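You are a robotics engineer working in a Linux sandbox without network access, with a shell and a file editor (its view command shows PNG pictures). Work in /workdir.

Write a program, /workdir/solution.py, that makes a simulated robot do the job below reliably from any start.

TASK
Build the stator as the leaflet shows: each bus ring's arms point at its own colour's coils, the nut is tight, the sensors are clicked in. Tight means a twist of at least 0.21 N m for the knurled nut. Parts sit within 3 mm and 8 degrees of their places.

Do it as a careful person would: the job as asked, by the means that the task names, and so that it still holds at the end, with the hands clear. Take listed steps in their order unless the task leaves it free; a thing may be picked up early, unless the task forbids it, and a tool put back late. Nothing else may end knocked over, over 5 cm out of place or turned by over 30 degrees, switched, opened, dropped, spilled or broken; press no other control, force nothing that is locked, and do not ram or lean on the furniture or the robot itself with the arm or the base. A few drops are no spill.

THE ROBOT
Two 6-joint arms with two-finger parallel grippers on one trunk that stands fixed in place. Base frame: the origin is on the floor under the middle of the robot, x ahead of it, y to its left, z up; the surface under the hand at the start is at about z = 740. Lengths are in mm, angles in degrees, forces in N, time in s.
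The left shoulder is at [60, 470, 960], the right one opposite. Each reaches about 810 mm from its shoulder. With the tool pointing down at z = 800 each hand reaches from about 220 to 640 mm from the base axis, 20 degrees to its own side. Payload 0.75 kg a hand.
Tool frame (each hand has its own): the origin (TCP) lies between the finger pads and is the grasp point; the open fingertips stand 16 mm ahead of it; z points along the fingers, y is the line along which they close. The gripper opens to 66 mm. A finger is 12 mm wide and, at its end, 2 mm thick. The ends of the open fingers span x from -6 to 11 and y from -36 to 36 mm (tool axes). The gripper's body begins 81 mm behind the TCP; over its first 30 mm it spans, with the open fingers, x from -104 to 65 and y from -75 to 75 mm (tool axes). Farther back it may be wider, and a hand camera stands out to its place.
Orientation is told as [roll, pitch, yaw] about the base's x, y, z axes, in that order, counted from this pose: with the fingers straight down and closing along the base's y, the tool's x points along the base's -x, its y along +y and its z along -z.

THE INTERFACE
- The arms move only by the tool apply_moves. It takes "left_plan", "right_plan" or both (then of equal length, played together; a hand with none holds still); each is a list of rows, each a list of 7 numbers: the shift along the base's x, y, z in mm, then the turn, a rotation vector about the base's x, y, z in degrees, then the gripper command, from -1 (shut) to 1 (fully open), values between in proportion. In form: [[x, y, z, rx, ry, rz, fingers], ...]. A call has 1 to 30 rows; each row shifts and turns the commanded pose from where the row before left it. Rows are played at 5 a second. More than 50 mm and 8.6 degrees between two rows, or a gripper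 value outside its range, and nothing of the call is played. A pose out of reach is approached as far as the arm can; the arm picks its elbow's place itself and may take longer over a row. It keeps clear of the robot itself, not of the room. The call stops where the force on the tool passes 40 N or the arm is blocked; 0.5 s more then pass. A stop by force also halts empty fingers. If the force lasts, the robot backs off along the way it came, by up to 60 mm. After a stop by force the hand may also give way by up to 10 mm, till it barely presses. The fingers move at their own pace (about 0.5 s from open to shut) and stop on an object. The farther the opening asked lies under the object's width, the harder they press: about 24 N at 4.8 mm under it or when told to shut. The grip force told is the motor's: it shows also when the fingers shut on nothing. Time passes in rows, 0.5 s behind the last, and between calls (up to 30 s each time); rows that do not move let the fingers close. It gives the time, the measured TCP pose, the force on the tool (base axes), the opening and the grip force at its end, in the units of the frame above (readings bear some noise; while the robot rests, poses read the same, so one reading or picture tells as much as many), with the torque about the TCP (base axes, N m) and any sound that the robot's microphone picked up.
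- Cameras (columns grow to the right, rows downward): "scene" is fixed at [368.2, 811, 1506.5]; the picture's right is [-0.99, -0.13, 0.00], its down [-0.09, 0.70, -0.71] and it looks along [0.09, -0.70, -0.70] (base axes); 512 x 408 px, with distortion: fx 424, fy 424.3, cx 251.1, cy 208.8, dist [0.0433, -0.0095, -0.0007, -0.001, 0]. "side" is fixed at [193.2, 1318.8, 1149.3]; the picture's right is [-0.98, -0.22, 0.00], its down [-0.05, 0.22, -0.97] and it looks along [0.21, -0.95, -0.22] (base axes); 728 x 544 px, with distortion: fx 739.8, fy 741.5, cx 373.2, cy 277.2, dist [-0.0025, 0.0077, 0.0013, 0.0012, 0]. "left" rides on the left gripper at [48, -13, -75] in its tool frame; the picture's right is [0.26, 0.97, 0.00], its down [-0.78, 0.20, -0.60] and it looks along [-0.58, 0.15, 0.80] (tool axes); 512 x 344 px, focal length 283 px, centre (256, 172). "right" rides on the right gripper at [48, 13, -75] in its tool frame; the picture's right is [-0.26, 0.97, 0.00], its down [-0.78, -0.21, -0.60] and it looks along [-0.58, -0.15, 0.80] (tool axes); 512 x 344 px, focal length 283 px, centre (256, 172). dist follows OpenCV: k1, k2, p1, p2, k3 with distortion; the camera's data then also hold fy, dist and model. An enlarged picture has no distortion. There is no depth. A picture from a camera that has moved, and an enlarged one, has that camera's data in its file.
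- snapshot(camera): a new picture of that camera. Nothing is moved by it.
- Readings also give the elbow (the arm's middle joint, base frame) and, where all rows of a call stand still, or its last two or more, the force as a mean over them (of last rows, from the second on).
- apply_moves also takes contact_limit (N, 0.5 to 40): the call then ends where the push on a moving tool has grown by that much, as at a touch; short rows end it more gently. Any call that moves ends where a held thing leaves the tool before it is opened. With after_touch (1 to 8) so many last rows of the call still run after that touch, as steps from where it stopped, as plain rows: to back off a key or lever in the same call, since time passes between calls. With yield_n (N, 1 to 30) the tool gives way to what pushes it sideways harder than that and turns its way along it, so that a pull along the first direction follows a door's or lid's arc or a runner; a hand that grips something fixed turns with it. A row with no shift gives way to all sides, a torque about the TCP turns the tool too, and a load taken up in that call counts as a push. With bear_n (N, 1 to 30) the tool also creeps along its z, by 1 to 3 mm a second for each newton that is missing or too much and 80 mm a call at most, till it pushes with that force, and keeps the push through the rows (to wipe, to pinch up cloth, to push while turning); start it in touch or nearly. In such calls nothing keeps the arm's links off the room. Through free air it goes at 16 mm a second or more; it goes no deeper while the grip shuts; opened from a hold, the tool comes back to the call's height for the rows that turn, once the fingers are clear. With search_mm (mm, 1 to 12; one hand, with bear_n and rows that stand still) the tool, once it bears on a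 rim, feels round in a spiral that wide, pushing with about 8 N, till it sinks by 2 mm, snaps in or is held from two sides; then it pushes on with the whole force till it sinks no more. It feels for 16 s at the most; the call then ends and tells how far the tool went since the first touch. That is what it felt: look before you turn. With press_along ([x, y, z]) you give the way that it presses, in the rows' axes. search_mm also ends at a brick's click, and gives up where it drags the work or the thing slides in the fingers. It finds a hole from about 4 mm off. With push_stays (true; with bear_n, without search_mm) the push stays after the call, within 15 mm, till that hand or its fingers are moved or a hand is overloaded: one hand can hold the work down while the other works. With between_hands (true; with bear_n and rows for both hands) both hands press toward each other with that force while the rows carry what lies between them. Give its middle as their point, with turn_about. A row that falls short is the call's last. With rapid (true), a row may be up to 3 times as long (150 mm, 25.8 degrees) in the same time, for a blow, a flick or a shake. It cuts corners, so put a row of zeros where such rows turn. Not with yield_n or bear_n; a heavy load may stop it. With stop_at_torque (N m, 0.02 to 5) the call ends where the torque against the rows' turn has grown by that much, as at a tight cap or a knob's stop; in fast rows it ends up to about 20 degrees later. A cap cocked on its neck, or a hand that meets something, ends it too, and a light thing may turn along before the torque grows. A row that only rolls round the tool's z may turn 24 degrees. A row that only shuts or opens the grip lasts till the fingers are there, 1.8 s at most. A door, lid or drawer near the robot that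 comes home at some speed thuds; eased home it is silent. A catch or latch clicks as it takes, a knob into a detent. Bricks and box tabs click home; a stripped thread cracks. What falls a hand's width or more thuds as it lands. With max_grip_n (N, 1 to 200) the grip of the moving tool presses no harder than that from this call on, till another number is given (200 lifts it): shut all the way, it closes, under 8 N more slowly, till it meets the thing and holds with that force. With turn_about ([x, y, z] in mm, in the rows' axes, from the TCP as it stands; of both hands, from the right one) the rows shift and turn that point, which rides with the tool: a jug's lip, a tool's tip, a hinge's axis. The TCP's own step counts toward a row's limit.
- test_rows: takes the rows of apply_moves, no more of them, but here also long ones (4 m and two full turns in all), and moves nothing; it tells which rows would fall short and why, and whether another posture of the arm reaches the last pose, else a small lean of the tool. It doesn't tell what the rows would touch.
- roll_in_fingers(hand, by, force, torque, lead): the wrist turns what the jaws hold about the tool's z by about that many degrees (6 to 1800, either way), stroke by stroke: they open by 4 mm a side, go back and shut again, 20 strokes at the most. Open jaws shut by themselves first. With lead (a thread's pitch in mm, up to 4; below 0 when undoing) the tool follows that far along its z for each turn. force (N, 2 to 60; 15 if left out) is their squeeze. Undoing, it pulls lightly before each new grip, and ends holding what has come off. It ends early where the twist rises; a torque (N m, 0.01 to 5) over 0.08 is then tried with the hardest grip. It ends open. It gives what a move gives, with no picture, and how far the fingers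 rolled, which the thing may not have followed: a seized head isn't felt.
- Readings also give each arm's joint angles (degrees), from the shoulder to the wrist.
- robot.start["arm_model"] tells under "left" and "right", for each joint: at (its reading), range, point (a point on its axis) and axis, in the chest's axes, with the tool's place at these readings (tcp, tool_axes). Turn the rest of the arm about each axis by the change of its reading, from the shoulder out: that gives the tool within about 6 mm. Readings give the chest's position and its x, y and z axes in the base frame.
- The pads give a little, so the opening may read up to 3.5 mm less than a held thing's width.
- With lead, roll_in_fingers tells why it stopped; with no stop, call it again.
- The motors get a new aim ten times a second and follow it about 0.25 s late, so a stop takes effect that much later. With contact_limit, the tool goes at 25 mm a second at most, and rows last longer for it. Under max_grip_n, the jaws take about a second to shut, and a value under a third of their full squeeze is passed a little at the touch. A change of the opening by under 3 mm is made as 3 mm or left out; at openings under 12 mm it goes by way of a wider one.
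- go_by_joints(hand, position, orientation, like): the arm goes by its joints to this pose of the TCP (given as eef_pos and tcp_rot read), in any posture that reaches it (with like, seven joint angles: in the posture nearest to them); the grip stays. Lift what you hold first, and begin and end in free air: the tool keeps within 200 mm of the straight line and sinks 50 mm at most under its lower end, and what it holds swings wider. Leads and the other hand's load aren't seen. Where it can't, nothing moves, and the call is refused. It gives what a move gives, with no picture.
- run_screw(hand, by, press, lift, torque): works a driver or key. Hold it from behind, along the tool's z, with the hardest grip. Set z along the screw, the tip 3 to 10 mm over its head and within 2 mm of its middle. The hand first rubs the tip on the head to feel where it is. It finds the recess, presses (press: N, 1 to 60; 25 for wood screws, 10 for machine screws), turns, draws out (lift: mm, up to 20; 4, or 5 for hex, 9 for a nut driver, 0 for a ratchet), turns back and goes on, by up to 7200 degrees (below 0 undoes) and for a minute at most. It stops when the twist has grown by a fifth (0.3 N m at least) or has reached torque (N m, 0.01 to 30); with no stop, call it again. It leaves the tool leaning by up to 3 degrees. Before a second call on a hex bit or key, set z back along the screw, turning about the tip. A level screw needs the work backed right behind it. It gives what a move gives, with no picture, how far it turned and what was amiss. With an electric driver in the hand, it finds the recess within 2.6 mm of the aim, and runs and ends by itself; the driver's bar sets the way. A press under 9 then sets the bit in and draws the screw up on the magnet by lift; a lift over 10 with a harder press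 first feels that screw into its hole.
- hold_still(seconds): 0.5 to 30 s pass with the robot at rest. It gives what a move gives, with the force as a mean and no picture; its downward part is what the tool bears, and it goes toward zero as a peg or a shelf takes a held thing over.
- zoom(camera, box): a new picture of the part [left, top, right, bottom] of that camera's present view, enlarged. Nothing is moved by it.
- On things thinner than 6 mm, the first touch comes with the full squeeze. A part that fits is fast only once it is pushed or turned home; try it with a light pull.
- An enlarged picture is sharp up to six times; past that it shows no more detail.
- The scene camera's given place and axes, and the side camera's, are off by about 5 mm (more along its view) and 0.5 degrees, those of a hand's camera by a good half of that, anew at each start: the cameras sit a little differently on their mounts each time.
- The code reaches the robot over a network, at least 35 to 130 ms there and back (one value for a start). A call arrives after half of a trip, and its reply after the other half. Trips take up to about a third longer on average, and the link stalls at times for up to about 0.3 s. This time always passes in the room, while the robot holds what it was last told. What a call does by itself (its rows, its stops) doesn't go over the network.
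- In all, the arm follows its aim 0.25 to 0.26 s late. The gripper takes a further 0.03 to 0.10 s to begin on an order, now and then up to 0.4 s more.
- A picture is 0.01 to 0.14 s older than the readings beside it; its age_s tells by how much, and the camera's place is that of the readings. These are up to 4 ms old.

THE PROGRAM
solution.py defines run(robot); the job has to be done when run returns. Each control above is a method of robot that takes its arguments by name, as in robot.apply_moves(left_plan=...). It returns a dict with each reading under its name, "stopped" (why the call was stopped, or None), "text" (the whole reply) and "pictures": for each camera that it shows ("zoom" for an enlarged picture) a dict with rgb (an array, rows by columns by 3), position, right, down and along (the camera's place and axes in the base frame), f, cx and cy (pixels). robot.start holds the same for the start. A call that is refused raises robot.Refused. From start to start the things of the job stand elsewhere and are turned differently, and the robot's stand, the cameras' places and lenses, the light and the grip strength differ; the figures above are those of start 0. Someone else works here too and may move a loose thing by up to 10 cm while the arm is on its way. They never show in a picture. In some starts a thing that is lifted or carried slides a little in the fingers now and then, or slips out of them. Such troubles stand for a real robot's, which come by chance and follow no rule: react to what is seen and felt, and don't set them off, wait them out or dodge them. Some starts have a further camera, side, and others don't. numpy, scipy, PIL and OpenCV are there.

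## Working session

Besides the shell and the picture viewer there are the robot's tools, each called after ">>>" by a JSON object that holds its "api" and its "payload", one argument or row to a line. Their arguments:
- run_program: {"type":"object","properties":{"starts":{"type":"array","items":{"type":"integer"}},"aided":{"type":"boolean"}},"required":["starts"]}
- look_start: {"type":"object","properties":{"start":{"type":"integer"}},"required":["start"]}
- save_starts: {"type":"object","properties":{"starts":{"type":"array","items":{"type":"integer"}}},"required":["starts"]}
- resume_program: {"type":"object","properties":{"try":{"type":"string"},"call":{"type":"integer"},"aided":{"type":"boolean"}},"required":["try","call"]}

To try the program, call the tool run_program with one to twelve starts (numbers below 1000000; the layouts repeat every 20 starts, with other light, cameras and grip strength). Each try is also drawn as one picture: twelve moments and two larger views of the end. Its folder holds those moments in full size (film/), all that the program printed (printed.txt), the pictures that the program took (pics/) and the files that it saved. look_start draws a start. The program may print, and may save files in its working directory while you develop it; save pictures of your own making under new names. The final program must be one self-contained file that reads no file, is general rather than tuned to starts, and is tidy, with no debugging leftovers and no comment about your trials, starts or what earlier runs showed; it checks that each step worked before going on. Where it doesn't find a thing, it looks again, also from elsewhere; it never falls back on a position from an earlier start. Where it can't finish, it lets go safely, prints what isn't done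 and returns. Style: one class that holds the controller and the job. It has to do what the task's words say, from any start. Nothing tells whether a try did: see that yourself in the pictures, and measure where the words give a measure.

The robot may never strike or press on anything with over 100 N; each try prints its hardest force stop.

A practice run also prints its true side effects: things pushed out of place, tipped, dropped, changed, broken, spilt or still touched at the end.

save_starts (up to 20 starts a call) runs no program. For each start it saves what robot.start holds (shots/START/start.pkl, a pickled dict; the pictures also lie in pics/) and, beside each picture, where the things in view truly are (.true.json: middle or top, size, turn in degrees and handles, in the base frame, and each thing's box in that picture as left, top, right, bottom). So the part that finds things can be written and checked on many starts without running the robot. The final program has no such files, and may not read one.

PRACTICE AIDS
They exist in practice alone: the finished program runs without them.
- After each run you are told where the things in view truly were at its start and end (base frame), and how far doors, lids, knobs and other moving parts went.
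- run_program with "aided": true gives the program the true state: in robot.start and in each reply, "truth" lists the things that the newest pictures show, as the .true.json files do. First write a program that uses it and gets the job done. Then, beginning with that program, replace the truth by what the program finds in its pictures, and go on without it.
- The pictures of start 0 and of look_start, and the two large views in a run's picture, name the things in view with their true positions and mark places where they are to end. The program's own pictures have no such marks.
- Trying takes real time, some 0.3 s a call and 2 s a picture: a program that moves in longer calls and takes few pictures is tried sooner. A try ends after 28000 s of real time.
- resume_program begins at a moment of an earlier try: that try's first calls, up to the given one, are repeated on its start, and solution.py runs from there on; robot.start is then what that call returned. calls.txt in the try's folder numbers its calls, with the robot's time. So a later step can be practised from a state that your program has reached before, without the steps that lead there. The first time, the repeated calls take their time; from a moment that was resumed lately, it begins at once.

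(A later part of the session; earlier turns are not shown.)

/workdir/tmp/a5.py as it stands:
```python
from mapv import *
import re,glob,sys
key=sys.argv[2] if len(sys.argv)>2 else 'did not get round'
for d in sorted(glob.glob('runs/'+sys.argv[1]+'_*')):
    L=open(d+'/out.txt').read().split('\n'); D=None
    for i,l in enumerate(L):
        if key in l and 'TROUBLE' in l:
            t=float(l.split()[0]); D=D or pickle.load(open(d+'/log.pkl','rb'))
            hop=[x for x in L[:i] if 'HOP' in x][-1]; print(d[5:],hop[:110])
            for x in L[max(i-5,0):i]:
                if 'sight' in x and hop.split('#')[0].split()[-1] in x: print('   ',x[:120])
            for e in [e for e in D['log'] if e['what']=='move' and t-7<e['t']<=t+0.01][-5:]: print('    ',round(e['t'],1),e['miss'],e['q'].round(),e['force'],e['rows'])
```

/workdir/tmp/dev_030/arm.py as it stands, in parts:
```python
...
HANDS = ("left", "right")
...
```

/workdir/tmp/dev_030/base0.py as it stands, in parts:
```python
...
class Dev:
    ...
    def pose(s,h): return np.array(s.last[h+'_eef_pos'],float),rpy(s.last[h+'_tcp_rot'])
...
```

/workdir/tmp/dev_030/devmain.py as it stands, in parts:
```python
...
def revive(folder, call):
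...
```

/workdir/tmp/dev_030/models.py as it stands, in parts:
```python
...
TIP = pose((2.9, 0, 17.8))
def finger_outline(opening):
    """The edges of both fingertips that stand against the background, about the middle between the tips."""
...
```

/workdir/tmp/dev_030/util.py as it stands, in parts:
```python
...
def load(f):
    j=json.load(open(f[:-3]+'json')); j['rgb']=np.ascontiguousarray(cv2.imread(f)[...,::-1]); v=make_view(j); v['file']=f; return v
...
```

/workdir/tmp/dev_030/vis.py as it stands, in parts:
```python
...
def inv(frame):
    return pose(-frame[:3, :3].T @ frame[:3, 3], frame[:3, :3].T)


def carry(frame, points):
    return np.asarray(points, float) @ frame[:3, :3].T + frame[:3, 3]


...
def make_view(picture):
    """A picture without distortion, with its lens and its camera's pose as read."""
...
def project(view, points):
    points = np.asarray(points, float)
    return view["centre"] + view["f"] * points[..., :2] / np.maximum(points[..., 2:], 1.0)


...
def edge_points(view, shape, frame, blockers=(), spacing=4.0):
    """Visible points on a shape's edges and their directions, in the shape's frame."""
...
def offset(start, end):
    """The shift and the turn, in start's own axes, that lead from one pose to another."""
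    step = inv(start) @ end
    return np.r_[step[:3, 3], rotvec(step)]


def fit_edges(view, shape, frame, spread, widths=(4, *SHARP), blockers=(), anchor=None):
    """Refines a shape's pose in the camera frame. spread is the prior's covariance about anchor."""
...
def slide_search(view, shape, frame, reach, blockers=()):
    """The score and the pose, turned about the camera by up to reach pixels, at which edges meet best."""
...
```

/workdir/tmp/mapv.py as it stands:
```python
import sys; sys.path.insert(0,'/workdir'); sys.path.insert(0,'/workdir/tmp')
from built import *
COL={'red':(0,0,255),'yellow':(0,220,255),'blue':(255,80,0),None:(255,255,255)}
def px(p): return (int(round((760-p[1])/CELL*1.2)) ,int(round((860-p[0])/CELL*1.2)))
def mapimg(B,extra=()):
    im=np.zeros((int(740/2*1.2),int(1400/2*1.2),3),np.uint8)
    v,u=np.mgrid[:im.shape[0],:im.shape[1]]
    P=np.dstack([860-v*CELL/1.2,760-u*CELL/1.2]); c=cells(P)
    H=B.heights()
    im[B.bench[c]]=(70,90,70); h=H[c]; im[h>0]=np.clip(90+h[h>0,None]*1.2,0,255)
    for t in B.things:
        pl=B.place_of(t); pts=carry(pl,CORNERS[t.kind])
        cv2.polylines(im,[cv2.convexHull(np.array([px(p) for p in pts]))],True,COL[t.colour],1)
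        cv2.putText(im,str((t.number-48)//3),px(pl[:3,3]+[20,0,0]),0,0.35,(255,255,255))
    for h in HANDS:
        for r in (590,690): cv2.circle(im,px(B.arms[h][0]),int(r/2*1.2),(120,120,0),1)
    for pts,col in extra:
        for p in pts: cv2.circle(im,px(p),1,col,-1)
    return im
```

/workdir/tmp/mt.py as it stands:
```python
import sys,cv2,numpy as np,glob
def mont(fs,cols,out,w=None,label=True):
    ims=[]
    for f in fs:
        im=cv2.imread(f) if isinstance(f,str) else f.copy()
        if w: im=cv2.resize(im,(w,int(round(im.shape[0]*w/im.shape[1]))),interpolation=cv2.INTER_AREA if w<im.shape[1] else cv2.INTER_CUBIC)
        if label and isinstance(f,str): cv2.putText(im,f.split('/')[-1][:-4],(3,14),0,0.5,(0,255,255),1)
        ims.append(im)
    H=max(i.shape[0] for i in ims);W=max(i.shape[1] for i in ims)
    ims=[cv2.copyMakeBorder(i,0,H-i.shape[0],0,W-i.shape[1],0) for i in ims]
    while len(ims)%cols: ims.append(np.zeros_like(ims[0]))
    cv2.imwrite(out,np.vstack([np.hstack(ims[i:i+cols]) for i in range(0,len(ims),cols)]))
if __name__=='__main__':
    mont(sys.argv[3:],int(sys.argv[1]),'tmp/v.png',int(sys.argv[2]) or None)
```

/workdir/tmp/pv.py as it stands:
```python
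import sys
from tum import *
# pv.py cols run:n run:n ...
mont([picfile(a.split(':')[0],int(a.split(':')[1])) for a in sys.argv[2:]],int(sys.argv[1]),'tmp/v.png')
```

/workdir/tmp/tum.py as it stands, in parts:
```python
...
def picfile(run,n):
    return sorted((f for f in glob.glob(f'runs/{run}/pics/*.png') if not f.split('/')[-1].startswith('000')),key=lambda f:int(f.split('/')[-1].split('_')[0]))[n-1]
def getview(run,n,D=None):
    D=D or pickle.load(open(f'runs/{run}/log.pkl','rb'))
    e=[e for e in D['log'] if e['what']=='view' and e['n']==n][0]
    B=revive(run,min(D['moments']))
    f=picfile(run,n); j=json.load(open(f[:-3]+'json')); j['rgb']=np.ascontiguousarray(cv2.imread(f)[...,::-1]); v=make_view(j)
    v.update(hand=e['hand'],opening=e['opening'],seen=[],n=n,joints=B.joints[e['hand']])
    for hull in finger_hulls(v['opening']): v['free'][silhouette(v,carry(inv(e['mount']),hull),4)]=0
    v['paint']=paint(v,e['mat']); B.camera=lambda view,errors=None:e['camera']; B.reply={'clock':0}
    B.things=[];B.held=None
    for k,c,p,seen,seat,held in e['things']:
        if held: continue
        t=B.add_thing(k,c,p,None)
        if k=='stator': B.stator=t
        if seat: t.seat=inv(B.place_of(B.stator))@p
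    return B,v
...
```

```bash
cd /workdir; grep -n -A75 "HOP red ring" runs/030_start78/out.txt | cut -c1-200 | head -90
```

```text
279: 438.1 HOP red ring#14 [702. 464. 740.] left cost 1.31 grasp 3 52 66 tilt 20 -> (array([600., 620., 740.]), 'up 1.0')
280- 445.9     sight 55 red ring#14 0.82 201 [-1.5 -0.2 -0.4  0.1 -0.   0. ] 2
281- 445.9   view 55 left tip [689.1 464.9 786.7] seen 1 missing []
282- 450.2     shut left red ring#14 52 0.0 [-2.8  0.5 -2.7 -0.2 -0.1 -0.2]
283- 450.2   TROUBLE the grip missed
284- 454.8     discover 56 [714. 471.] coil red 0.26 ring red 0.84
285- 454.8   view 56 left tip [533.  342.7 940. ] seen 4 missing []
286- 454.8 call 313
287: 454.8 HOP red ring#23 [716. 472. 740.] left cost 1.37 grasp 3 52 66 tilt 20 -> (array([600., 620., 740.]), 'up 1.0')
288- 459.8     sight 57 red ring#23 0.83 226 [-0.6 -0.4 -0.2  0.  -0.1  0.1] 0
289- 459.8   view 57 left tip [701.6 472.1 783.7] seen 1 missing []
290- 465.1     shut left red ring#23 52 0.0 [-2.6 -1.2 -2.6  0.2 -0.2 -0.1]
291- 465.1   TROUBLE the grip missed
292- 469.6     discover 58 [734. 471.] coil red 0.28 ring red 0.83
293- 469.6   view 58 left tip [479.1 468.7 941.9] seen 4 missing []
294- 469.6 call 324
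295: 469.6 HOP red ring#24 [738. 471. 740.] left cost 1.54 grasp 8 52 66 tilt 30 -> (array([600., 620., 740.]), 'up 1.0')
296- 477.7     sight 59 red ring#24 0.86 204 [-0.2  0.4  0.3  0.2  0.2  0. ] 1
297- 477.7   view 59 left tip [716.  477.6 781.1] seen 1 missing []
298- 481.7     shut left red ring#24 52 0.0 [-2.3 -2.   0.9  0.4 -0.1 -0.3]
299- 481.7   TROUBLE the grip missed
300- 490.0     discover 60 [759. 465.] coil red 0.34 ring red 0.88
301- 490.0   view 60 left tip [479.2 470.4 939.8] seen 4 missing []
302- 490.0 call 333
303: 490.0 HOP red ring#25 [763. 464. 740.] left cost 1.93 grasp 1 52 66 tilt 40 -> (array([600., 620., 740.]), 'up 1.0')
304- 495.1     sight 61 red ring#25 0.84 193 [-0.2 -1.  -0.7 -0.1 -0.2 -0. ] 2
305- 495.1   view 61 left tip [734.9 460.7 780.5] seen 1 missing []
306- 498.7     shut left red ring#25 52 10.8 [-0.4 -0.1 -0.9 -0.   0.2  0.3]
307- 498.7   TROUBLE the grip missed
308- 503.8     discover 62 [788. 468.] coil red 0.32 ring red 0.88
309- 503.8   view 62 left tip [480.7 469.1 940.4] seen 4 missing []
310- 503.8 call 342
311: 503.8 HOP red ring#26 [792. 467. 740.] left cost 5.23 grasp 154 52 60 tilt 50 -> (array([600., 620., 740.]), 'up 1.0')
312- 509.6     sight 63 red ring#26 0.81 194 [-0.3 -0.5 -0.6 -0.  -0.1  0.2] 1
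313- 509.6   view 63 left tip [752.1 476.8 776.6] seen 1 missing []
314- 514.1     shut left red ring#26 52 0.0 [ 0.2 -0.2 -0.6 -0.1  0.   0.1]
315- 514.1   TROUBLE the grip missed
316- 519.8     discover 64 [806. 460.] coil red 0.24 ring red 0.86
317- 519.8   view 64 left tip [480.7 470.6 940.9] seen 4 missing []
318- 519.8 call 352
319: 519.8 HOP red ring#27 [818. 460. 740.] left cost inf grasp 0 52 66 tilt 50 -> ('seat', array([ 0.,  0., 43.]))
320- 523.2     discover 65 [805. 458.] coil red 0.17 ring red 0.82
321- 523.2     sight 65 red ring#28 0.82 180 [-0.7 -0.2 -0.5  0.   0.3  0. ] 1
322- 523.2   view 65 left tip [776.7 461.  787.8] seen 1 missing []
323- 523.2     discover 65 [818. 460.] ring red 0.82
324- 523.2   TROUBLE there is no way to take the ring
325- 528.5   view 66 left tip [481.  469.  941.5] seen 4 missing []
326- 528.5 call 358
327: 528.5 HOP red ring#28 [818. 460. 740.] left cost inf grasp 0 52 66 tilt 50 -> ('seat', array([ 0.,  0., 43.]))
328- 531.8     discover 67 [804. 458.] coil red 0.15 ring red 0.81
329- 531.8     sight 67 red ring#29 0.81 197 [-0.9 -0.2 -0.6 -0.   0.2  0. ] 0
330- 531.8   view 67 left tip [774.7 459.8 784. ] seen 1 missing []
331- 531.8     discover 67 [818. 460.] ring red 0.81
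332- 531.8   TROUBLE there is no way to take the ring
333- 537.2   view 68 left tip [480.7 470.3 941. ] seen 4 missing []
334-Not fitted: 1 x red ring, 1 x yellow ring, 1 x blue ring, 1 x washer, 1 x nut, 3 x sensor
335-END seated 12 pics 68 cpu 64
```

View /workdir/runs/030_start78/film.png

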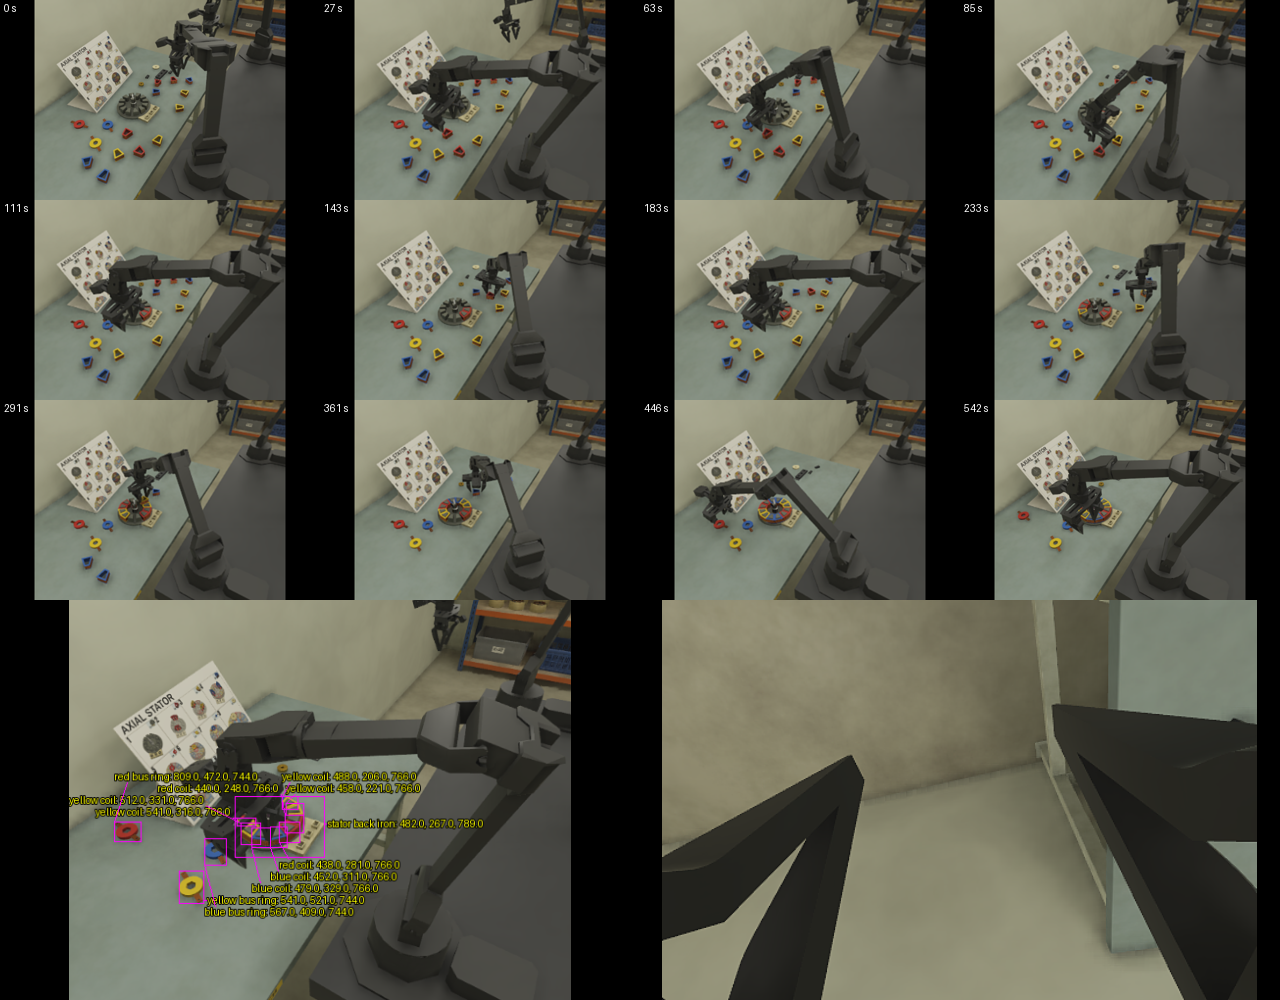

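```bash
cd /workdir; grep "mount" runs/030_start78/out.txt | cut -c1-250; grep " grip " runs/030_start78/out.txt | cut -c1-120; python3 tmp/pv.py 3 030_start78:55 030_start78:57 030_start78:59 030_start78:61 030_start78:63 030_start78:65; python3 tmp/a5.py 030 "grip missed" | cut -c1-170 | head -80
```

```text
  26.5     mount left [(0.45, [-5.5, 0.8, -2.5]), (0.61, [-7.5, -0.3, 2.5]), (0.66, [-7.7, -0.5, 3.3]), (0.64, [-7.8, -0.5, 3.5])]
  26.5     mount right [(0.82, [-0.0, 3.2, -0.8]), (0.84, [0.0, 3.2, -0.8]), (0.8, [0.0, 3.2, -0.9]), (0.83, [-0.0, 3.1, -0.8])]
  72.5     grip 14 red coil#9 0.63 287 [-1.   0.2  0.4 -0.3  0.1 -0.1]
  97.5     grip 17 red coil#13 0.59 281 [ 0.7 -0.4 -0.   0.   0.6 -0.3]
 124.5     grip 20 red coil#1 0.68 223 [ 1.   2.8 -0.5  0.8 -0.7 -0.7]
 147.4     grip 22 red coil#1 0.65 288 [ 0.7 -0.3  0.9  0.2  0.6 -0.5]
 174.5     grip 25 red coil#0 0.58 242 [-0.1 -1.1  0.6 -0.6  0.   0.1]
 195.7     grip 27 red coil#0 0.60 287 [ 0.7  0.7  0.  -0.2  0.6 -0.3]
 220.3     grip 30 yellow coil#21 0.62 287 [ 0.7  0.1 -0.2 -0.9  0.9 -0.4]
 242.5     grip 33 yellow coil#2 0.65 285 [ 0.6  0.   0.7 -0.4  0.9 -0.3]
 263.5     grip 36 yellow coil#3 0.67 288 [-1.  -0.7  1.3  0.1  0.3  0.1]
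 285.3     grip 39 yellow coil#15 0.68 289 [-0.8 -0.4  0.7  0.1 -0.3 -0.1]
 313.7     grip 42 blue coil#19 0.65 281 [ 0.9 -0.5 -0.4 -1.7  0.8 -0.3]
 341.4     grip 45 blue coil#20 0.62 289 [ 0.8 -0.  -0.2 -1.   0.6 -0.2]
 376.1     grip 48 blue coil#5 0.60 292 [-0.9  1.3 -0.2  0.8 -0.2 -0.3]
 403.9     grip 51 blue coil#11 0.67 256 [0.1 1.5 0.2 0.7 0.2 0.4]
 429.7     grip 53 blue coil#11 0.63 287 [-0.8  0.5 -0.   1.3 -0.2  0.2]
 450.2   TROUBLE the grip missed
 465.1   TROUBLE the grip missed
 481.7   TROUBLE the grip missed
 498.7   TROUBLE the grip missed
 514.1   TROUBLE the grip missed
030_start69  281.6 HOP yellow coil#8 [472. 434. 740.] left cost 0.00 grasp 5 42 56 tilt 0 -> ('seat', array([-45., -45.,  
     287.1     sight 35 yellow coil#8 0.80 218 [-0.2 -0.4 -0.7 -1.8 -0.4  0.1] 13
     287.1 [ 0.5 -0.9  1.7  0.1  0.1 -0. ] [-6. 37. 92. -0. 53. 91.] [0.8, -0.3, 2.6] 19
     288.9 [-0.   0.5  0.3  0.1  0.2 -0. ] [-5. 43. 93. -0. 46. 92.] [1.3, -0.3, 3.7] 4
030_start76  549.1 HOP washer#13 [ 423. -226.  740.] right cost 1.14 grasp 5 48 62 tilt 0 -> (array([320., -40., 740.]), '
     556.9     sight 68 washer#13 0.80 143 [ 1.8  0.8  0.7 -0.4 -0.3  0.5] 3
     556.9 [-0.1  0.9  0.6  0.1  0.   0. ] [ 33.  41.  87.  -0.  52. 127.] [-7.4, -4.5, 0.2] 13
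     558.7 [ 1.8  0.2  2.2  0.1 -0.5  0.3] [ 33.  47.  88.  -1.  46. 126.] [2.0, 1.2, 4.0] 4
     559.5 [ 0.5  0.9  0.6  0.2 -0.2 -0. ] [ 33.  47.  88.  -0.  46. 126.] [-5.4, -3.5, 2.3] 1
030_start78  438.1 HOP red ring#14 [702. 464. 740.] left cost 1.31 grasp 3 52 66 tilt 20 -> (array([600., 620., 740.]), 'u
     445.9     sight 55 red ring#14 0.82 201 [-1.5 -0.2 -0.4  0.1 -0.   0. ] 2
     445.9 [ 0.7  2.3  1.1 -0.  -0.3 -0.1] [-1. 62. 48.  4. 51. -6.] [3.0, 0.0, 3.6] 24
     447.5 [ 0.5  1.1  1.8 -0.1 -0.2  0.1] [-1. 70. 41.  4. 50. -6.] [-15.9, 0.1, 3.8] 4
     448.3 [ 0.8  0.6  1.1  0.  -0.1  0.2] [-1. 70. 41.  4. 51. -6.] [-12.8, 1.1, 2.5] 1
030_start78  454.8 HOP red ring#23 [716. 472. 740.] left cost 1.37 grasp 3 52 66 tilt 20 -> (array([600., 620., 740.]), 'u
     459.8     sight 57 red ring#23 0.83 226 [-0.6 -0.4 -0.2  0.  -0.1  0.1] 0
     459.8 [-0.6  0.9 -2.2  0.1  0.2  0.2] [ 0. 66. 41.  2. 55. -0.] [-16.3, -1.1, 2.0] 8
     461.4 [-1.7  0.1 -1.8 -0.1  0.4  0.1] [ 0. 75. 33.  2. 55. -0.] [-17.5, -0.3, 4.0] 4
     462.2 [ 3.1  0.1  2.3 -0.  -0.6 -0.2] [ 0. 75. 32.  2. 54. -0.] [11.8, 0.0, -5.1] 1
     463.0 [ 0.  -0.6  0.5 -0.1  0.1 -0.1] [ 0. 75. 33.  2. 55. -0.] [10.7, 1.4, -5.6] 1
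030_start78  469.6 HOP red ring#24 [738. 471. 740.] left cost 1.54 grasp 8 52 66 tilt 30 -> (array([600., 620., 740.]), 'u
     477.7     sight 59 red ring#24 0.86 204 [-0.2  0.4  0.3  0.2  0.2  0. ] 1
     477.7 [-1.1 -0.7 -1.7 -0.2  0.4  0.2] [   5.   64.   51.  -16.   40. -146.] [-14.1, -1.8, 4.0] 24
     479.6 [-0.   0.9 -0.9 -0.1  0.   0.4] [   4.   73.   40.  -15.   41. -148.] [-17.8, -0.9, 3.5] 4
030_start78  490.0 HOP red ring#25 [763. 464. 740.] left cost 1.93 grasp 1 52 66 tilt 40 -> (array([600., 620., 740.]), 'u
     495.1     sight 61 red ring#25 0.84 193 [-0.2 -1.  -0.7 -0.1 -0.2 -0. ] 2
     495.1 [-0.1 -1.5  0.9 -0.1  0.2 -0. ] [ -2.  63.  57.  14.  23. -14.] [-13.0, 0.2, 3.2] 9
     496.8 [-0.3 -0.2  0.6  0.2  0.2 -0.2] [ -1.  73.  43.  12.  26. -11.] [-17.2, -0.6, 4.3] 4
030_start78  503.8 HOP red ring#26 [792. 467. 740.] left cost 5.23 grasp 154 52 60 tilt 50 -> (array([600., 620., 740.]), 
     509.6     sight 63 red ring#26 0.81 194 [-0.3 -0.5 -0.6 -0.  -0.1  0.2] 1
     509.6 [-2.9 -1.7 -0.8  0.1  0.4 -0.2] [  7.  66.  56. -60.  21.  77.] [-11.4, -1.5, 5.7] 16
     511.4 [-0.8  1.6  1.7 -0.1 -0.   0.3] [  5.  77.  40. -47.  23.  63.] [-14.7, -2.8, 5.2] 4
     512.2 [-0.5  0.4 -0.  -0.   0.1  0.1] [  5.  77.  40. -46.  24.  62.] [-15.7, -1.5, 5.9] 1
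```

View /workdir/tmp/v.png

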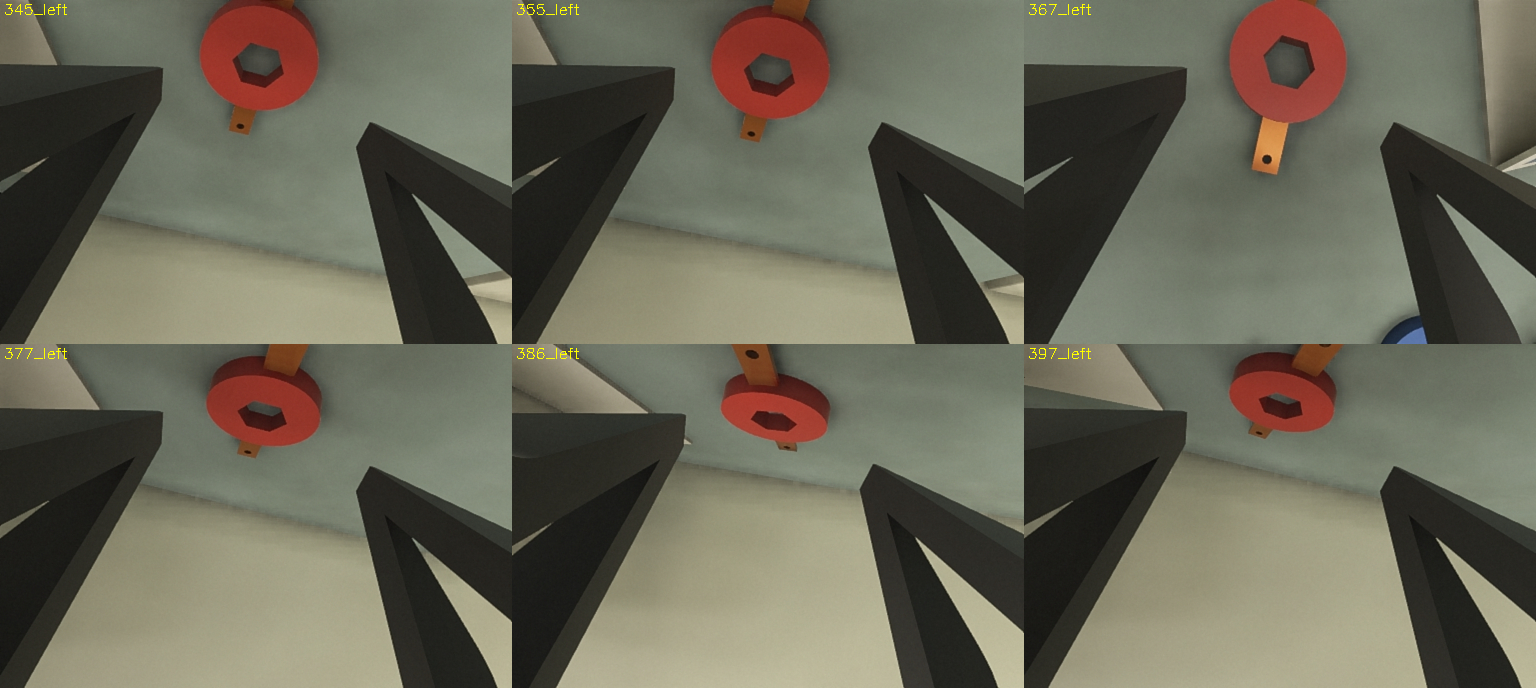

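```bash
cd /workdir; for f in runs/030*/out.txt runs/029*/out.txt; do echo $f $(grep "mount" $f | sed 's/.*mount//' | python3 -c "
import sys,ast
for l in sys.stdin:
    h,r=l.strip().split(' ',1); r=sorted(ast.literal_eval(r))[::-1]; print(h,r[0],[x[0] for x in r[1:]],end=' | ')"); done; cat > tmp/g6.py <<'EOF'
from tum import *
ims=[]
for run,n in (('030_start78',55),('030_start78',3),('030_start77',55)):
    D=pickle.load(open(f'runs/{run}/log.pkl','rb')); e=[e for e in D['log'] if e['what']=='view' and e['n']==n][0]
    f=picfile(run,n); j=json.load(open(f[:-3]+'json')); j['rgb']=np.ascontiguousarray(cv2.imread(f)[...,::-1]); v=make_view(j); print(j['f'],j['cx'],j['cy'],e['opening'],e['hand'])
    fr=inv(e['mount']); p,a=edge_points(v,finger_outline(e['opening']),fr,spacing=1.5); px=project(v,carry(fr,p))
    for side in (-1,1):
        c=project(v,carry(fr,[0,side*e['opening']/2,-5])); k=5
        M=np.array([[k,0,220-k*c[0]],[0,k,220-k*c[1]]]); im=cv2.warpAffine(np.clip(v['rgb'][...,::-1]*1.6,0,255).astype(np.uint8),M,(440,440),flags=cv2.INTER_CUBIC)
        for u in px: cv2.circle(im,tuple(np.round(M@np.r_[u,1]).astype(int).tolist()),1,(0,0,255),-1)
        ims.append(im)
mont([ims[i] for i in (0,2,4,1,3,5)],3,'tmp/v.png')
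EOF
python3 tmp/g6.py
```

```text
runs/030_start47/out.txt left (0.84, [1.5, 1.6, 0.2]) [0.84, 0.83, 0.8] | right (0.46, [0.5, 2.6, -0.9]) [0.46, 0.45, 0.45] |
runs/030_start51/out.txt left (0.74, [3.9, 0.3, 0.5]) [0.74, 0.73, 0.72] | right (0.86, [1.3, -0.5, -5.5]) [0.86, 0.84, 0.51] |
runs/030_start66/out.txt left (0.87, [4.3, -1.4, -3.5]) [0.87, 0.87, 0.86] | right (0.83, [-0.9, -0.5, 5.9]) [0.81, 0.81, 0.79] |
runs/030_start67/out.txt left (0.84, [-3.2, -0.8, 3.7]) [0.83, 0.82, 0.75] | right (0.76, [3.3, 0.4, -0.2]) [0.75, 0.74, 0.71] |
runs/030_start68/out.txt left (0.87, [-1.3, 0.4, 0.1]) [0.87, 0.87, 0.84] | right (0.77, [-0.9, 1.7, -1.8]) [0.77, 0.77, 0.76] |
runs/030_start69/out.txt left (0.85, [2.3, -1.0, 0.1]) [0.85, 0.84, 0.77] | right (0.78, [2.3, -2.6, -2.3]) [0.78, 0.77, 0.73] |
runs/030_start72/out.txt left (0.91, [-0.9, 1.3, -0.5]) [0.91, 0.85, 0.81] | right (0.54, [-0.4, 0.4, -1.4]) [0.49, 0.47, 0.46] |
runs/030_start73/out.txt left (0.75, [-0.2, 0.3, -0.2]) [0.73, 0.73, 0.7] | right (0.79, [5.0, 2.8, -0.9]) [0.79, 0.79, 0.77] |
runs/030_start75/out.txt left (0.8, [-0.9, 1.9, -1.6]) [0.8, 0.79, 0.79] | right (0.86, [2.3, -1.0, 2.3]) [0.86, 0.86, 0.83] |
runs/030_start76/out.txt left (0.7, [-0.7, 0.7, -0.9]) [0.68, 0.66, 0.64] | right (0.86, [2.8, 0.1, -0.4]) [0.85, 0.85, 0.83] |
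runs/030_start77/out.txt left (0.63, [2.6, 3.6, -1.3]) [0.54, 0.5, 0.45] | right (0.83, [2.9, -0.7, -4.7]) [0.79, 0.79, 0.62] |
runs/030_start78/out.txt left (0.66, [-7.7, -0.5, 3.3]) [0.64, 0.61, 0.45] | right (0.84, [0.0, 3.2, -0.8]) [0.83, 0.82, 0.8] |
runs/029_start40/out.txt left (0.58, [2.9, 0.6, -2.9]) [0.57, 0.55, 0.53] | right (0.66, [0.1, 1.9, 2.3]) [0.65, 0.63, 0.62] |
runs/029_start41/out.txt left (0.85, [2.6, 1.7, -0.8]) [0.82, 0.81, 0.81] | right (0.91, [0.7, -0.8, 1.7]) [0.9, 0.88, 0.87] |
runs/029_start42/out.txt left (0.57, [-3.3, -0.4, -2.8]) [0.53, 0.52, 0.5] | right (0.86, [-4.2, -0.7, 4.3]) [0.86, 0.86, 0.82] |
runs/029_start43/out.txt left (0.6, [5.1, -0.7, -3.1]) [0.54, 0.51, 0.46] | right (0.85, [0.8, 2.3, -0.1]) [0.85, 0.84, 0.83] |
runs/029_start44/out.txt left (0.87, [1.9, 0.3, -3.9]) [0.87, 0.86, 0.84] | right (0.87, [4.0, 2.1, -3.5]) [0.81, 0.8, 0.78] |
runs/029_start45/out.txt left (0.8, [0.3, -2.6, 1.0]) [0.79, 0.75, 0.68] | right (0.78, [-1.9, -1.2, 0.1]) [0.78, 0.75, 0.73] |
runs/029_start47/out.txt left (0.82, [1.5, 1.6, 0.2]) [0.81, 0.81, 0.78] | right (0.45, [0.5, 2.6, -0.9]) [0.45, 0.44, 0.41] |
runs/029_start50/out.txt left (0.9, [0.4, 0.3, -1.1]) [0.89, 0.86, 0.83] | right (0.86, [-4.3, 1.3, 8.0]) [0.84, 0.48, 0.37] |
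runs/029_start51/out.txt left (0.74, [3.9, 0.3, 0.5]) [0.74, 0.73, 0.72] | right (0.86, [1.3, -0.5, -5.5]) [0.85, 0.82, 0.74] |
runs/029_start54/out.txt left (0.78, [0.6, -3.5, 1.9]) [0.77, 0.74, 0.73] | right (0.83, [0.6, 2.3, -0.0]) [0.81, 0.81, 0.76] |
runs/029_start55/out.txt left (0.71, [-4.2, -0.2, 3.7]) [0.7, 0.59, 0.52] | right (0.74, [-2.9, 1.5, 1.6]) [0.73, 0.73, 0.67] |
runs/029_start59/out.txt left (0.72, [-0.1, -1.5, 8.7]) [0.71, 0.67, 0.57] | right (0.83, [-3.2, -0.1, 2.6]) [0.82, 0.81, 0.81] |
282.7 256.0 172.0 66.0 left
282.7 256.0 172.0 66.0 left
282.7 256.0 172.0 48.3 left
```

View /workdir/tmp/v.png

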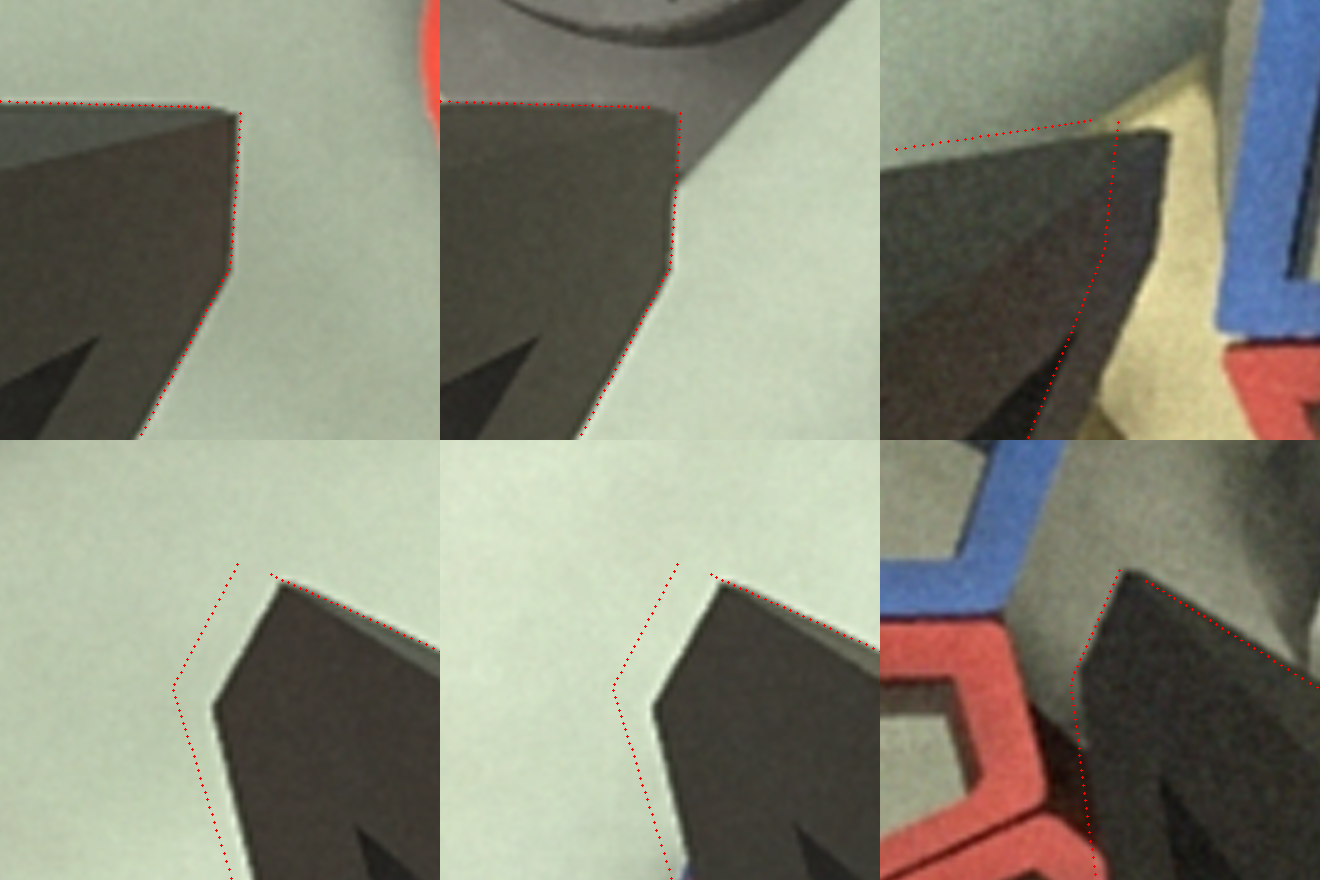

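```bash
cd /workdir; cat > tmp/mnt.py <<'EOF'
from tum import *
def views_of(run):
    D=pickle.load(open(f'runs/{run}/log.pkl','rb')); B=revive(run,min(D['moments'])); out={h:[] for h in HANDS}
    for n in range(1,9):
        f=picfile(run,n); j=json.load(open(f[:-3]+'json')); j['rgb']=np.ascontiguousarray(cv2.imread(f)[...,::-1]); v=make_view(j)
        e=[e for e in D['log'] if e['what']=='view' and e['n']==n][0]; v['opening']=e['opening']; out[e['hand']].append(v)
    return B,out
if __name__=='__main__':
  for run in sorted(glob.glob('runs/030_*')+glob.glob('runs/029_*')+glob.glob('runs/025_*')):
    run=run[5:]; B,V=views_of(run); line=run
    for h in HANDS:
        guess=inv(inv(TIP)@B.told[h]); res=[]
        for v in V[h]:
            outline=finger_outline(v['opening'])
            tries=[slide_search(v,outline,pose((0,0,d))@guess,45) for d in np.arange(-16,17,2)]
            fit=fit_edges(v,outline,max(tries,key=lambda t:t[0])[1],[8,8,8,.02,.02,.02],anchor=guess)
            res.append((fit['match'],offset(fit['pose'],guess)[:3]))
        res.sort(key=lambda r:-r[0]); new=np.median([r[1] for r in res[:3]],0); old=(B.mounts[h]@guess)[:3,3]
        line+=' | %s %s %s d %s sp %.1f'%(h,[round(r[0],2) for r in res],new,new-old,np.ptp([r[1] for r in res[:3]],axis=0).max())
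    print(line)
EOF
python3 tmp/mnt.py
```

```text
025_start26 | left [0.88, 0.88, 0.87, 0.8] [-2.   0.1  6.1] d [-0. -0.  0.] sp 0.0 | right [0.78, 0.77, 0.76, 0.74] [ 0.5  0.9 -2.5] d [ 0. -0. -0.] sp 0.0
025_start28 | left [0.85, 0.85, 0.85, 0.84] [-0.4  1.7 -1.8] d [ 0. -0. -0.] sp 0.1 | right [0.89, 0.89, 0.87, 0.85] [-2.8  0.3 -2.6] d [ 0.  0. -0.] sp 0.1
025_start29 | left [0.8, 0.79, 0.78, 0.73] [-2.5 -1.3  2.4] d [-0. -0.  0.] sp 0.0 | right [0.54, 0.54, 0.53, 0.52] [ 2.   1.1 -4.4] d [ 0.  -0.  -0.1] sp 0.3
025_start33 | left [0.85, 0.85, 0.82, 0.77] [ 2.2 -0.8 -0.3] d [ 0.  0. -0.] sp 0.1 | right [0.87, 0.86, 0.86, 0.86] [-2.6 -3.1  4.8] d [-0. -0.  0.] sp 0.0
025_start37 | left [0.86, 0.84, 0.83, 0.83] [ 2.5  0.1 -2.6] d [ 0.  0. -0.] sp 0.0 | right [0.83, 0.82, 0.82, 0.79] [-1.2  0.3  7.9] d [-0.  0.  0.] sp 0.1
025_start38 | left [0.76, 0.76, 0.74, 0.69] [-0.4 -3.   5.7] d [-0. -0.  0.] sp 0.0 | right [0.76, 0.76, 0.76, 0.75] [ 1.6  1.7 -0.4] d [-0. -0.  0.] sp 0.1
029_start40 | left [0.58, 0.58, 0.56, 0.54] [ 2.8  0.7 -2.9] d [ 0. -0. -0.] sp 0.1 | right [0.66, 0.65, 0.64, 0.63] [0.1 1.9 2.3] d [-0.  0.  0.] sp 0.1
029_start41 | left [0.85, 0.84, 0.84, 0.83] [ 2.6  1.7 -0.8] d [ 0. -0. -0.] sp 0.2 | right [0.91, 0.9, 0.88, 0.88] [ 0.7 -0.8  1.7] d [-0.  0.  0.] sp 0.1
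029_start42 | left [0.54, 0.53, 0.53, 0.51] [-3.6 -0.5 -1.7] d [ 0. -0. -0.] sp 0.2 | right [0.87, 0.87, 0.86, 0.86] [-4.2 -0.7  4.3] d [-0.  0.  0.] sp 0.0
029_start43 | left [0.61, 0.56, 0.52, 0.48] [ 5.  -0.7 -3.1] d [ 0.   0.  -0.2] sp 0.8 | right [0.86, 0.86, 0.85, 0.85] [ 0.8  2.3 -0.1] d [-0.  0.  0.] sp 0.0
029_start44 | left [0.88, 0.88, 0.87, 0.87] [ 1.9  0.2 -3.8] d [ 0.  0. -0.] sp 0.1 | right [0.89, 0.86, 0.86, 0.84] [ 4.   2.1 -3.5] d [ 0.  0. -0.] sp 0.1
029_start45 | left [0.81, 0.81, 0.76, 0.72] [ 0.3 -2.6  0.9] d [-0. -0.  0.] sp 0.1 | right [0.79, 0.78, 0.78, 0.75] [-1.9 -1.2  0.1] d [-0.  0.  0.] sp 0.0
029_start47 | left [0.84, 0.83, 0.83, 0.81] [1.5 1.6 0.2] d [ 0.  0. -0.] sp 0.2 | right [0.46, 0.46, 0.45, 0.43] [ 0.5  2.6 -1. ] d [-0.   0.  -0.1] sp 0.2
029_start50 | left [0.9, 0.9, 0.87, 0.85] [ 0.4  0.3 -1.1] d [ 0. -0. -0.] sp 0.0 | right [0.86, 0.85, 0.85, 0.8] [-4.3  1.3  8. ] d [-0.  0.  0.] sp 0.1
029_start51 | left [0.75, 0.74, 0.74, 0.73] [3.9 0.3 0.5] d [ 0.  0. -0.] sp 0.0 | right [0.86, 0.86, 0.84, 0.76] [ 1.3 -0.5 -5.5] d [ 0.  0. -0.] sp 0.0
029_start54 | left [0.78, 0.77, 0.76, 0.74] [ 0.6 -3.5  1.9] d [-0. -0.  0.] sp 0.1 | right [0.84, 0.82, 0.82, 0.79] [ 0.6  2.2 -0.1] d [ 0.  0. -0.] sp 0.0
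029_start55 | left [0.79, 0.72, 0.71, 0.71] [-4.2 -0.2  3.6] d [ 0.   0.  -0.1] sp 1.4 | right [0.74, 0.74, 0.73, 0.69] [-2.9  1.5  1.7] d [-0.  0.  0.] sp 0.0
029_start59 | left [0.72, 0.71, 0.69, 0.69] [-0.1 -1.5  8.8] d [-0.  -0.   0.1] sp 0.1 | right [0.84, 0.83, 0.82, 0.82] [-3.3 -0.1  2.6] d [-0.  0. -0.] sp 0.0
030_start47 | left [0.84, 0.84, 0.83, 0.8] [1.5 1.6 0.2] d [ 0. -0. -0.] sp 0.1 | right [0.46, 0.46, 0.45, 0.45] [ 0.5  2.6 -1. ] d [ 0. -0. -0.] sp 0.1
030_start51 | left [0.74, 0.74, 0.73, 0.72] [3.9 0.3 0.5] d [ 0.  0. -0.] sp 0.1 | right [0.86, 0.86, 0.84, 0.76] [ 1.4 -0.5 -5.5] d [ 0.  0. -0.] sp 0.0
030_start66 | left [0.87, 0.87, 0.87, 0.86] [ 4.3 -1.4 -3.5] d [ 0. -0. -0.] sp 0.0 | right [0.83, 0.81, 0.81, 0.79] [-0.9 -0.5  5.9] d [-0.  0.  0.] sp 0.1
030_start67 | left [0.84, 0.83, 0.82, 0.75] [-3.2 -0.8  3.7] d [-0.  0.  0.] sp 0.0 | right [0.76, 0.75, 0.74, 0.71] [ 3.3  0.4 -0.2] d [ 0.  0. -0.] sp 0.0
030_start68 | left [0.87, 0.87, 0.87, 0.84] [-1.3  0.4  0.1] d [-0.  0.  0.] sp 0.0 | right [0.77, 0.77, 0.77, 0.76] [-0.9  1.7 -1.8] d [ 0.  0. -0.] sp 0.0
030_start69 | left [0.85, 0.85, 0.84, 0.77] [ 2.2 -1.   0.1] d [ 0. -0. -0.] sp 0.0 | right [0.78, 0.78, 0.77, 0.73] [ 2.3 -2.6 -2.3] d [ 0. -0. -0.] sp 0.0
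030_start72 | left [0.91, 0.91, 0.85, 0.81] [-0.9  1.3 -0.6] d [-0.  0. -0.] sp 0.1 | right [0.54, 0.49, 0.45, 0.45] [-0.6  0.3 -1.4] d [-0.1 -0.1 -0. ] sp 0.5
030_start73 | left [0.75, 0.73, 0.73, 0.7] [-0.2  0.3 -0.2] d [-0. -0. -0.] sp 0.1 | right [0.79, 0.79, 0.79, 0.77] [ 5.   2.8 -0.9] d [ 0.  0. -0.] sp 0.1
030_start75 | left [0.8, 0.79, 0.79, 0.79] [-0.9  1.9 -1.6] d [ 0.  0. -0.] sp 0.2 | right [0.86, 0.86, 0.85, 0.83] [ 2.3 -1.   2.3] d [-0.  0.  0.] sp 0.0
030_start76 | left [0.7, 0.68, 0.66, 0.64] [-0.7  0.7 -0.9] d [ 0.  0. -0.] sp 0.1 | right [0.86, 0.85, 0.85, 0.83] [ 2.8  0.1 -0.4] d [ 0.  0. -0.] sp 0.1
030_start77 | left [0.92, 0.91, 0.9, 0.88] [ 5.4  1.  -7.5] d [ 2.5 -2.6 -6.3] sp 0.1 | right [0.84, 0.79, 0.79, 0.76] [ 2.9 -0.7 -4.7] d [ 0.  0. -0.] sp 0.1
030_start78 | left [0.64, 0.63, 0.61, 0.61] [-9.1 -1.3  7.8] d [-1.4 -0.8  4.5] sp 0.0 | right [0.83, 0.83, 0.82, 0.8] [-0.   3.2 -0.8] d [ 0.  0. -0.] sp 0.0
```

```bash
cd /workdir; cat > tmp/g7.py <<'EOF'
from mnt import *
ims=[]
for run,h in (('030_start78','left'),('029_start42','left'),('029_start43','left'),('030_start47','right'),('030_start72','right')):
    B,V=views_of(run); guess=inv(inv(TIP)@B.told[h]); best=None
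    for v in V[h]:
        outline=finger_outline(v['opening'])
        tries=[slide_search(v,outline,pose((0,0,d))@guess,45) for d in np.arange(-16,17,2)]
        fit=fit_edges(v,outline,max(tries,key=lambda t:t[0])[1],[8,8,8,.02,.02,.02],anchor=guess)
        if best is None or fit['match']>best[0]['match']: best=fit,v
    fit,v=best
    print(run,h,'%.2f'%fit['match'],offset(fit['pose'],guess),v['opening'],v['f'],v['centre'])
    for r in (0.3,1,3):
        f2=fit_edges(v,outline,fit['pose'],[8,8,8,r,r,r],anchor=guess); print('    ',r,'%.2f'%f2['match'],offset(f2['pose'],guess))
    fr=fit['pose']; p,a=edge_points(v,outline,fr,spacing=1.5); px=project(v,carry(fr,p))
    for side in (-1,1):
        c=project(v,carry(fr,[0,side*v['opening']/2,-7])); k=3.5
        M=np.array([[k,0,170-k*c[0]],[0,k,170-k*c[1]]]); im=cv2.warpAffine(np.clip(v['rgb'][...,::-1]*1.6,0,255).astype(np.uint8),M,(340,340),flags=cv2.INTER_CUBIC)
        for u in px: cv2.circle(im,tuple(np.round(M@np.r_[u,1]).astype(int).tolist()),0,(0,0,255),-1)
        ims.append(im)
mont(ims[::2]+ims[1::2],5,'tmp/v.png')
EOF
python3 tmp/g7.py
```

```text
030_start78 left 0.64 [-9.1 -1.3  7.9  0.  -0.  -0. ] 66.0 282.7 [255.5 171.5]
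     0.3 0.86 [-9.1 -1.3  7.8  0.3 -0.1 -0.2]
     1 0.89 [-9.1 -1.4  7.3  1.2 -0.5  0.1]
     3 0.90 [-9.1 -1.4  7.1  1.8 -0.7  0.4]
029_start42 left 0.54 [-3.5 -0.5 -1.9  0.   0.  -0. ] 65.9 282.7 [255.5 171.5]
     0.3 0.85 [-3.5 -0.6 -1.9  0.4 -0.  -0.3]
     1 0.90 [-3.4 -0.5 -2.2  1.2 -0.2 -0. ]
     3 0.92 [-3.4 -0.4 -2.4  1.8 -0.4  0.3]
029_start43 left 0.61 [ 5.1 -0.7 -3.1  0.   0.  -0. ] 66.0 282.7 [255.5 171.5]
     0.3 0.82 [ 4.9 -0.9 -2.4  0.4 -0.  -0.3]
     1 0.88 [ 5.  -0.8 -2.5  1.1 -0.1 -0. ]
     3 0.90 [ 5.1 -0.7 -2.7  1.7 -0.1  0.4]
030_start47 right 0.46 [ 0.5  2.6 -1.  -0.  -0.   0. ] 66.1 282.7 [255.5 171.5]
     0.3 0.88 [ 0.4  2.8 -1.1 -0.5 -0.   0.4]
     1 0.94 [ 0.5  2.7 -1.3 -1.3 -0.2  0.1]
     3 0.96 [ 0.6  2.6 -1.5 -1.9 -0.3 -0.2]
030_start72 right 0.54 [-0.4  0.4 -1.4 -0.  -0.   0. ] 66.0 282.7 [255.5 171.5]
     0.3 0.85 [-0.7  0.5 -1.9 -0.5  0.   0.5]
     1 0.91 [-0.6  0.4 -2.1 -1.3  0.   0.2]
     3 0.93 [-0.5  0.3 -2.3 -2.   0.1 -0.2]
```

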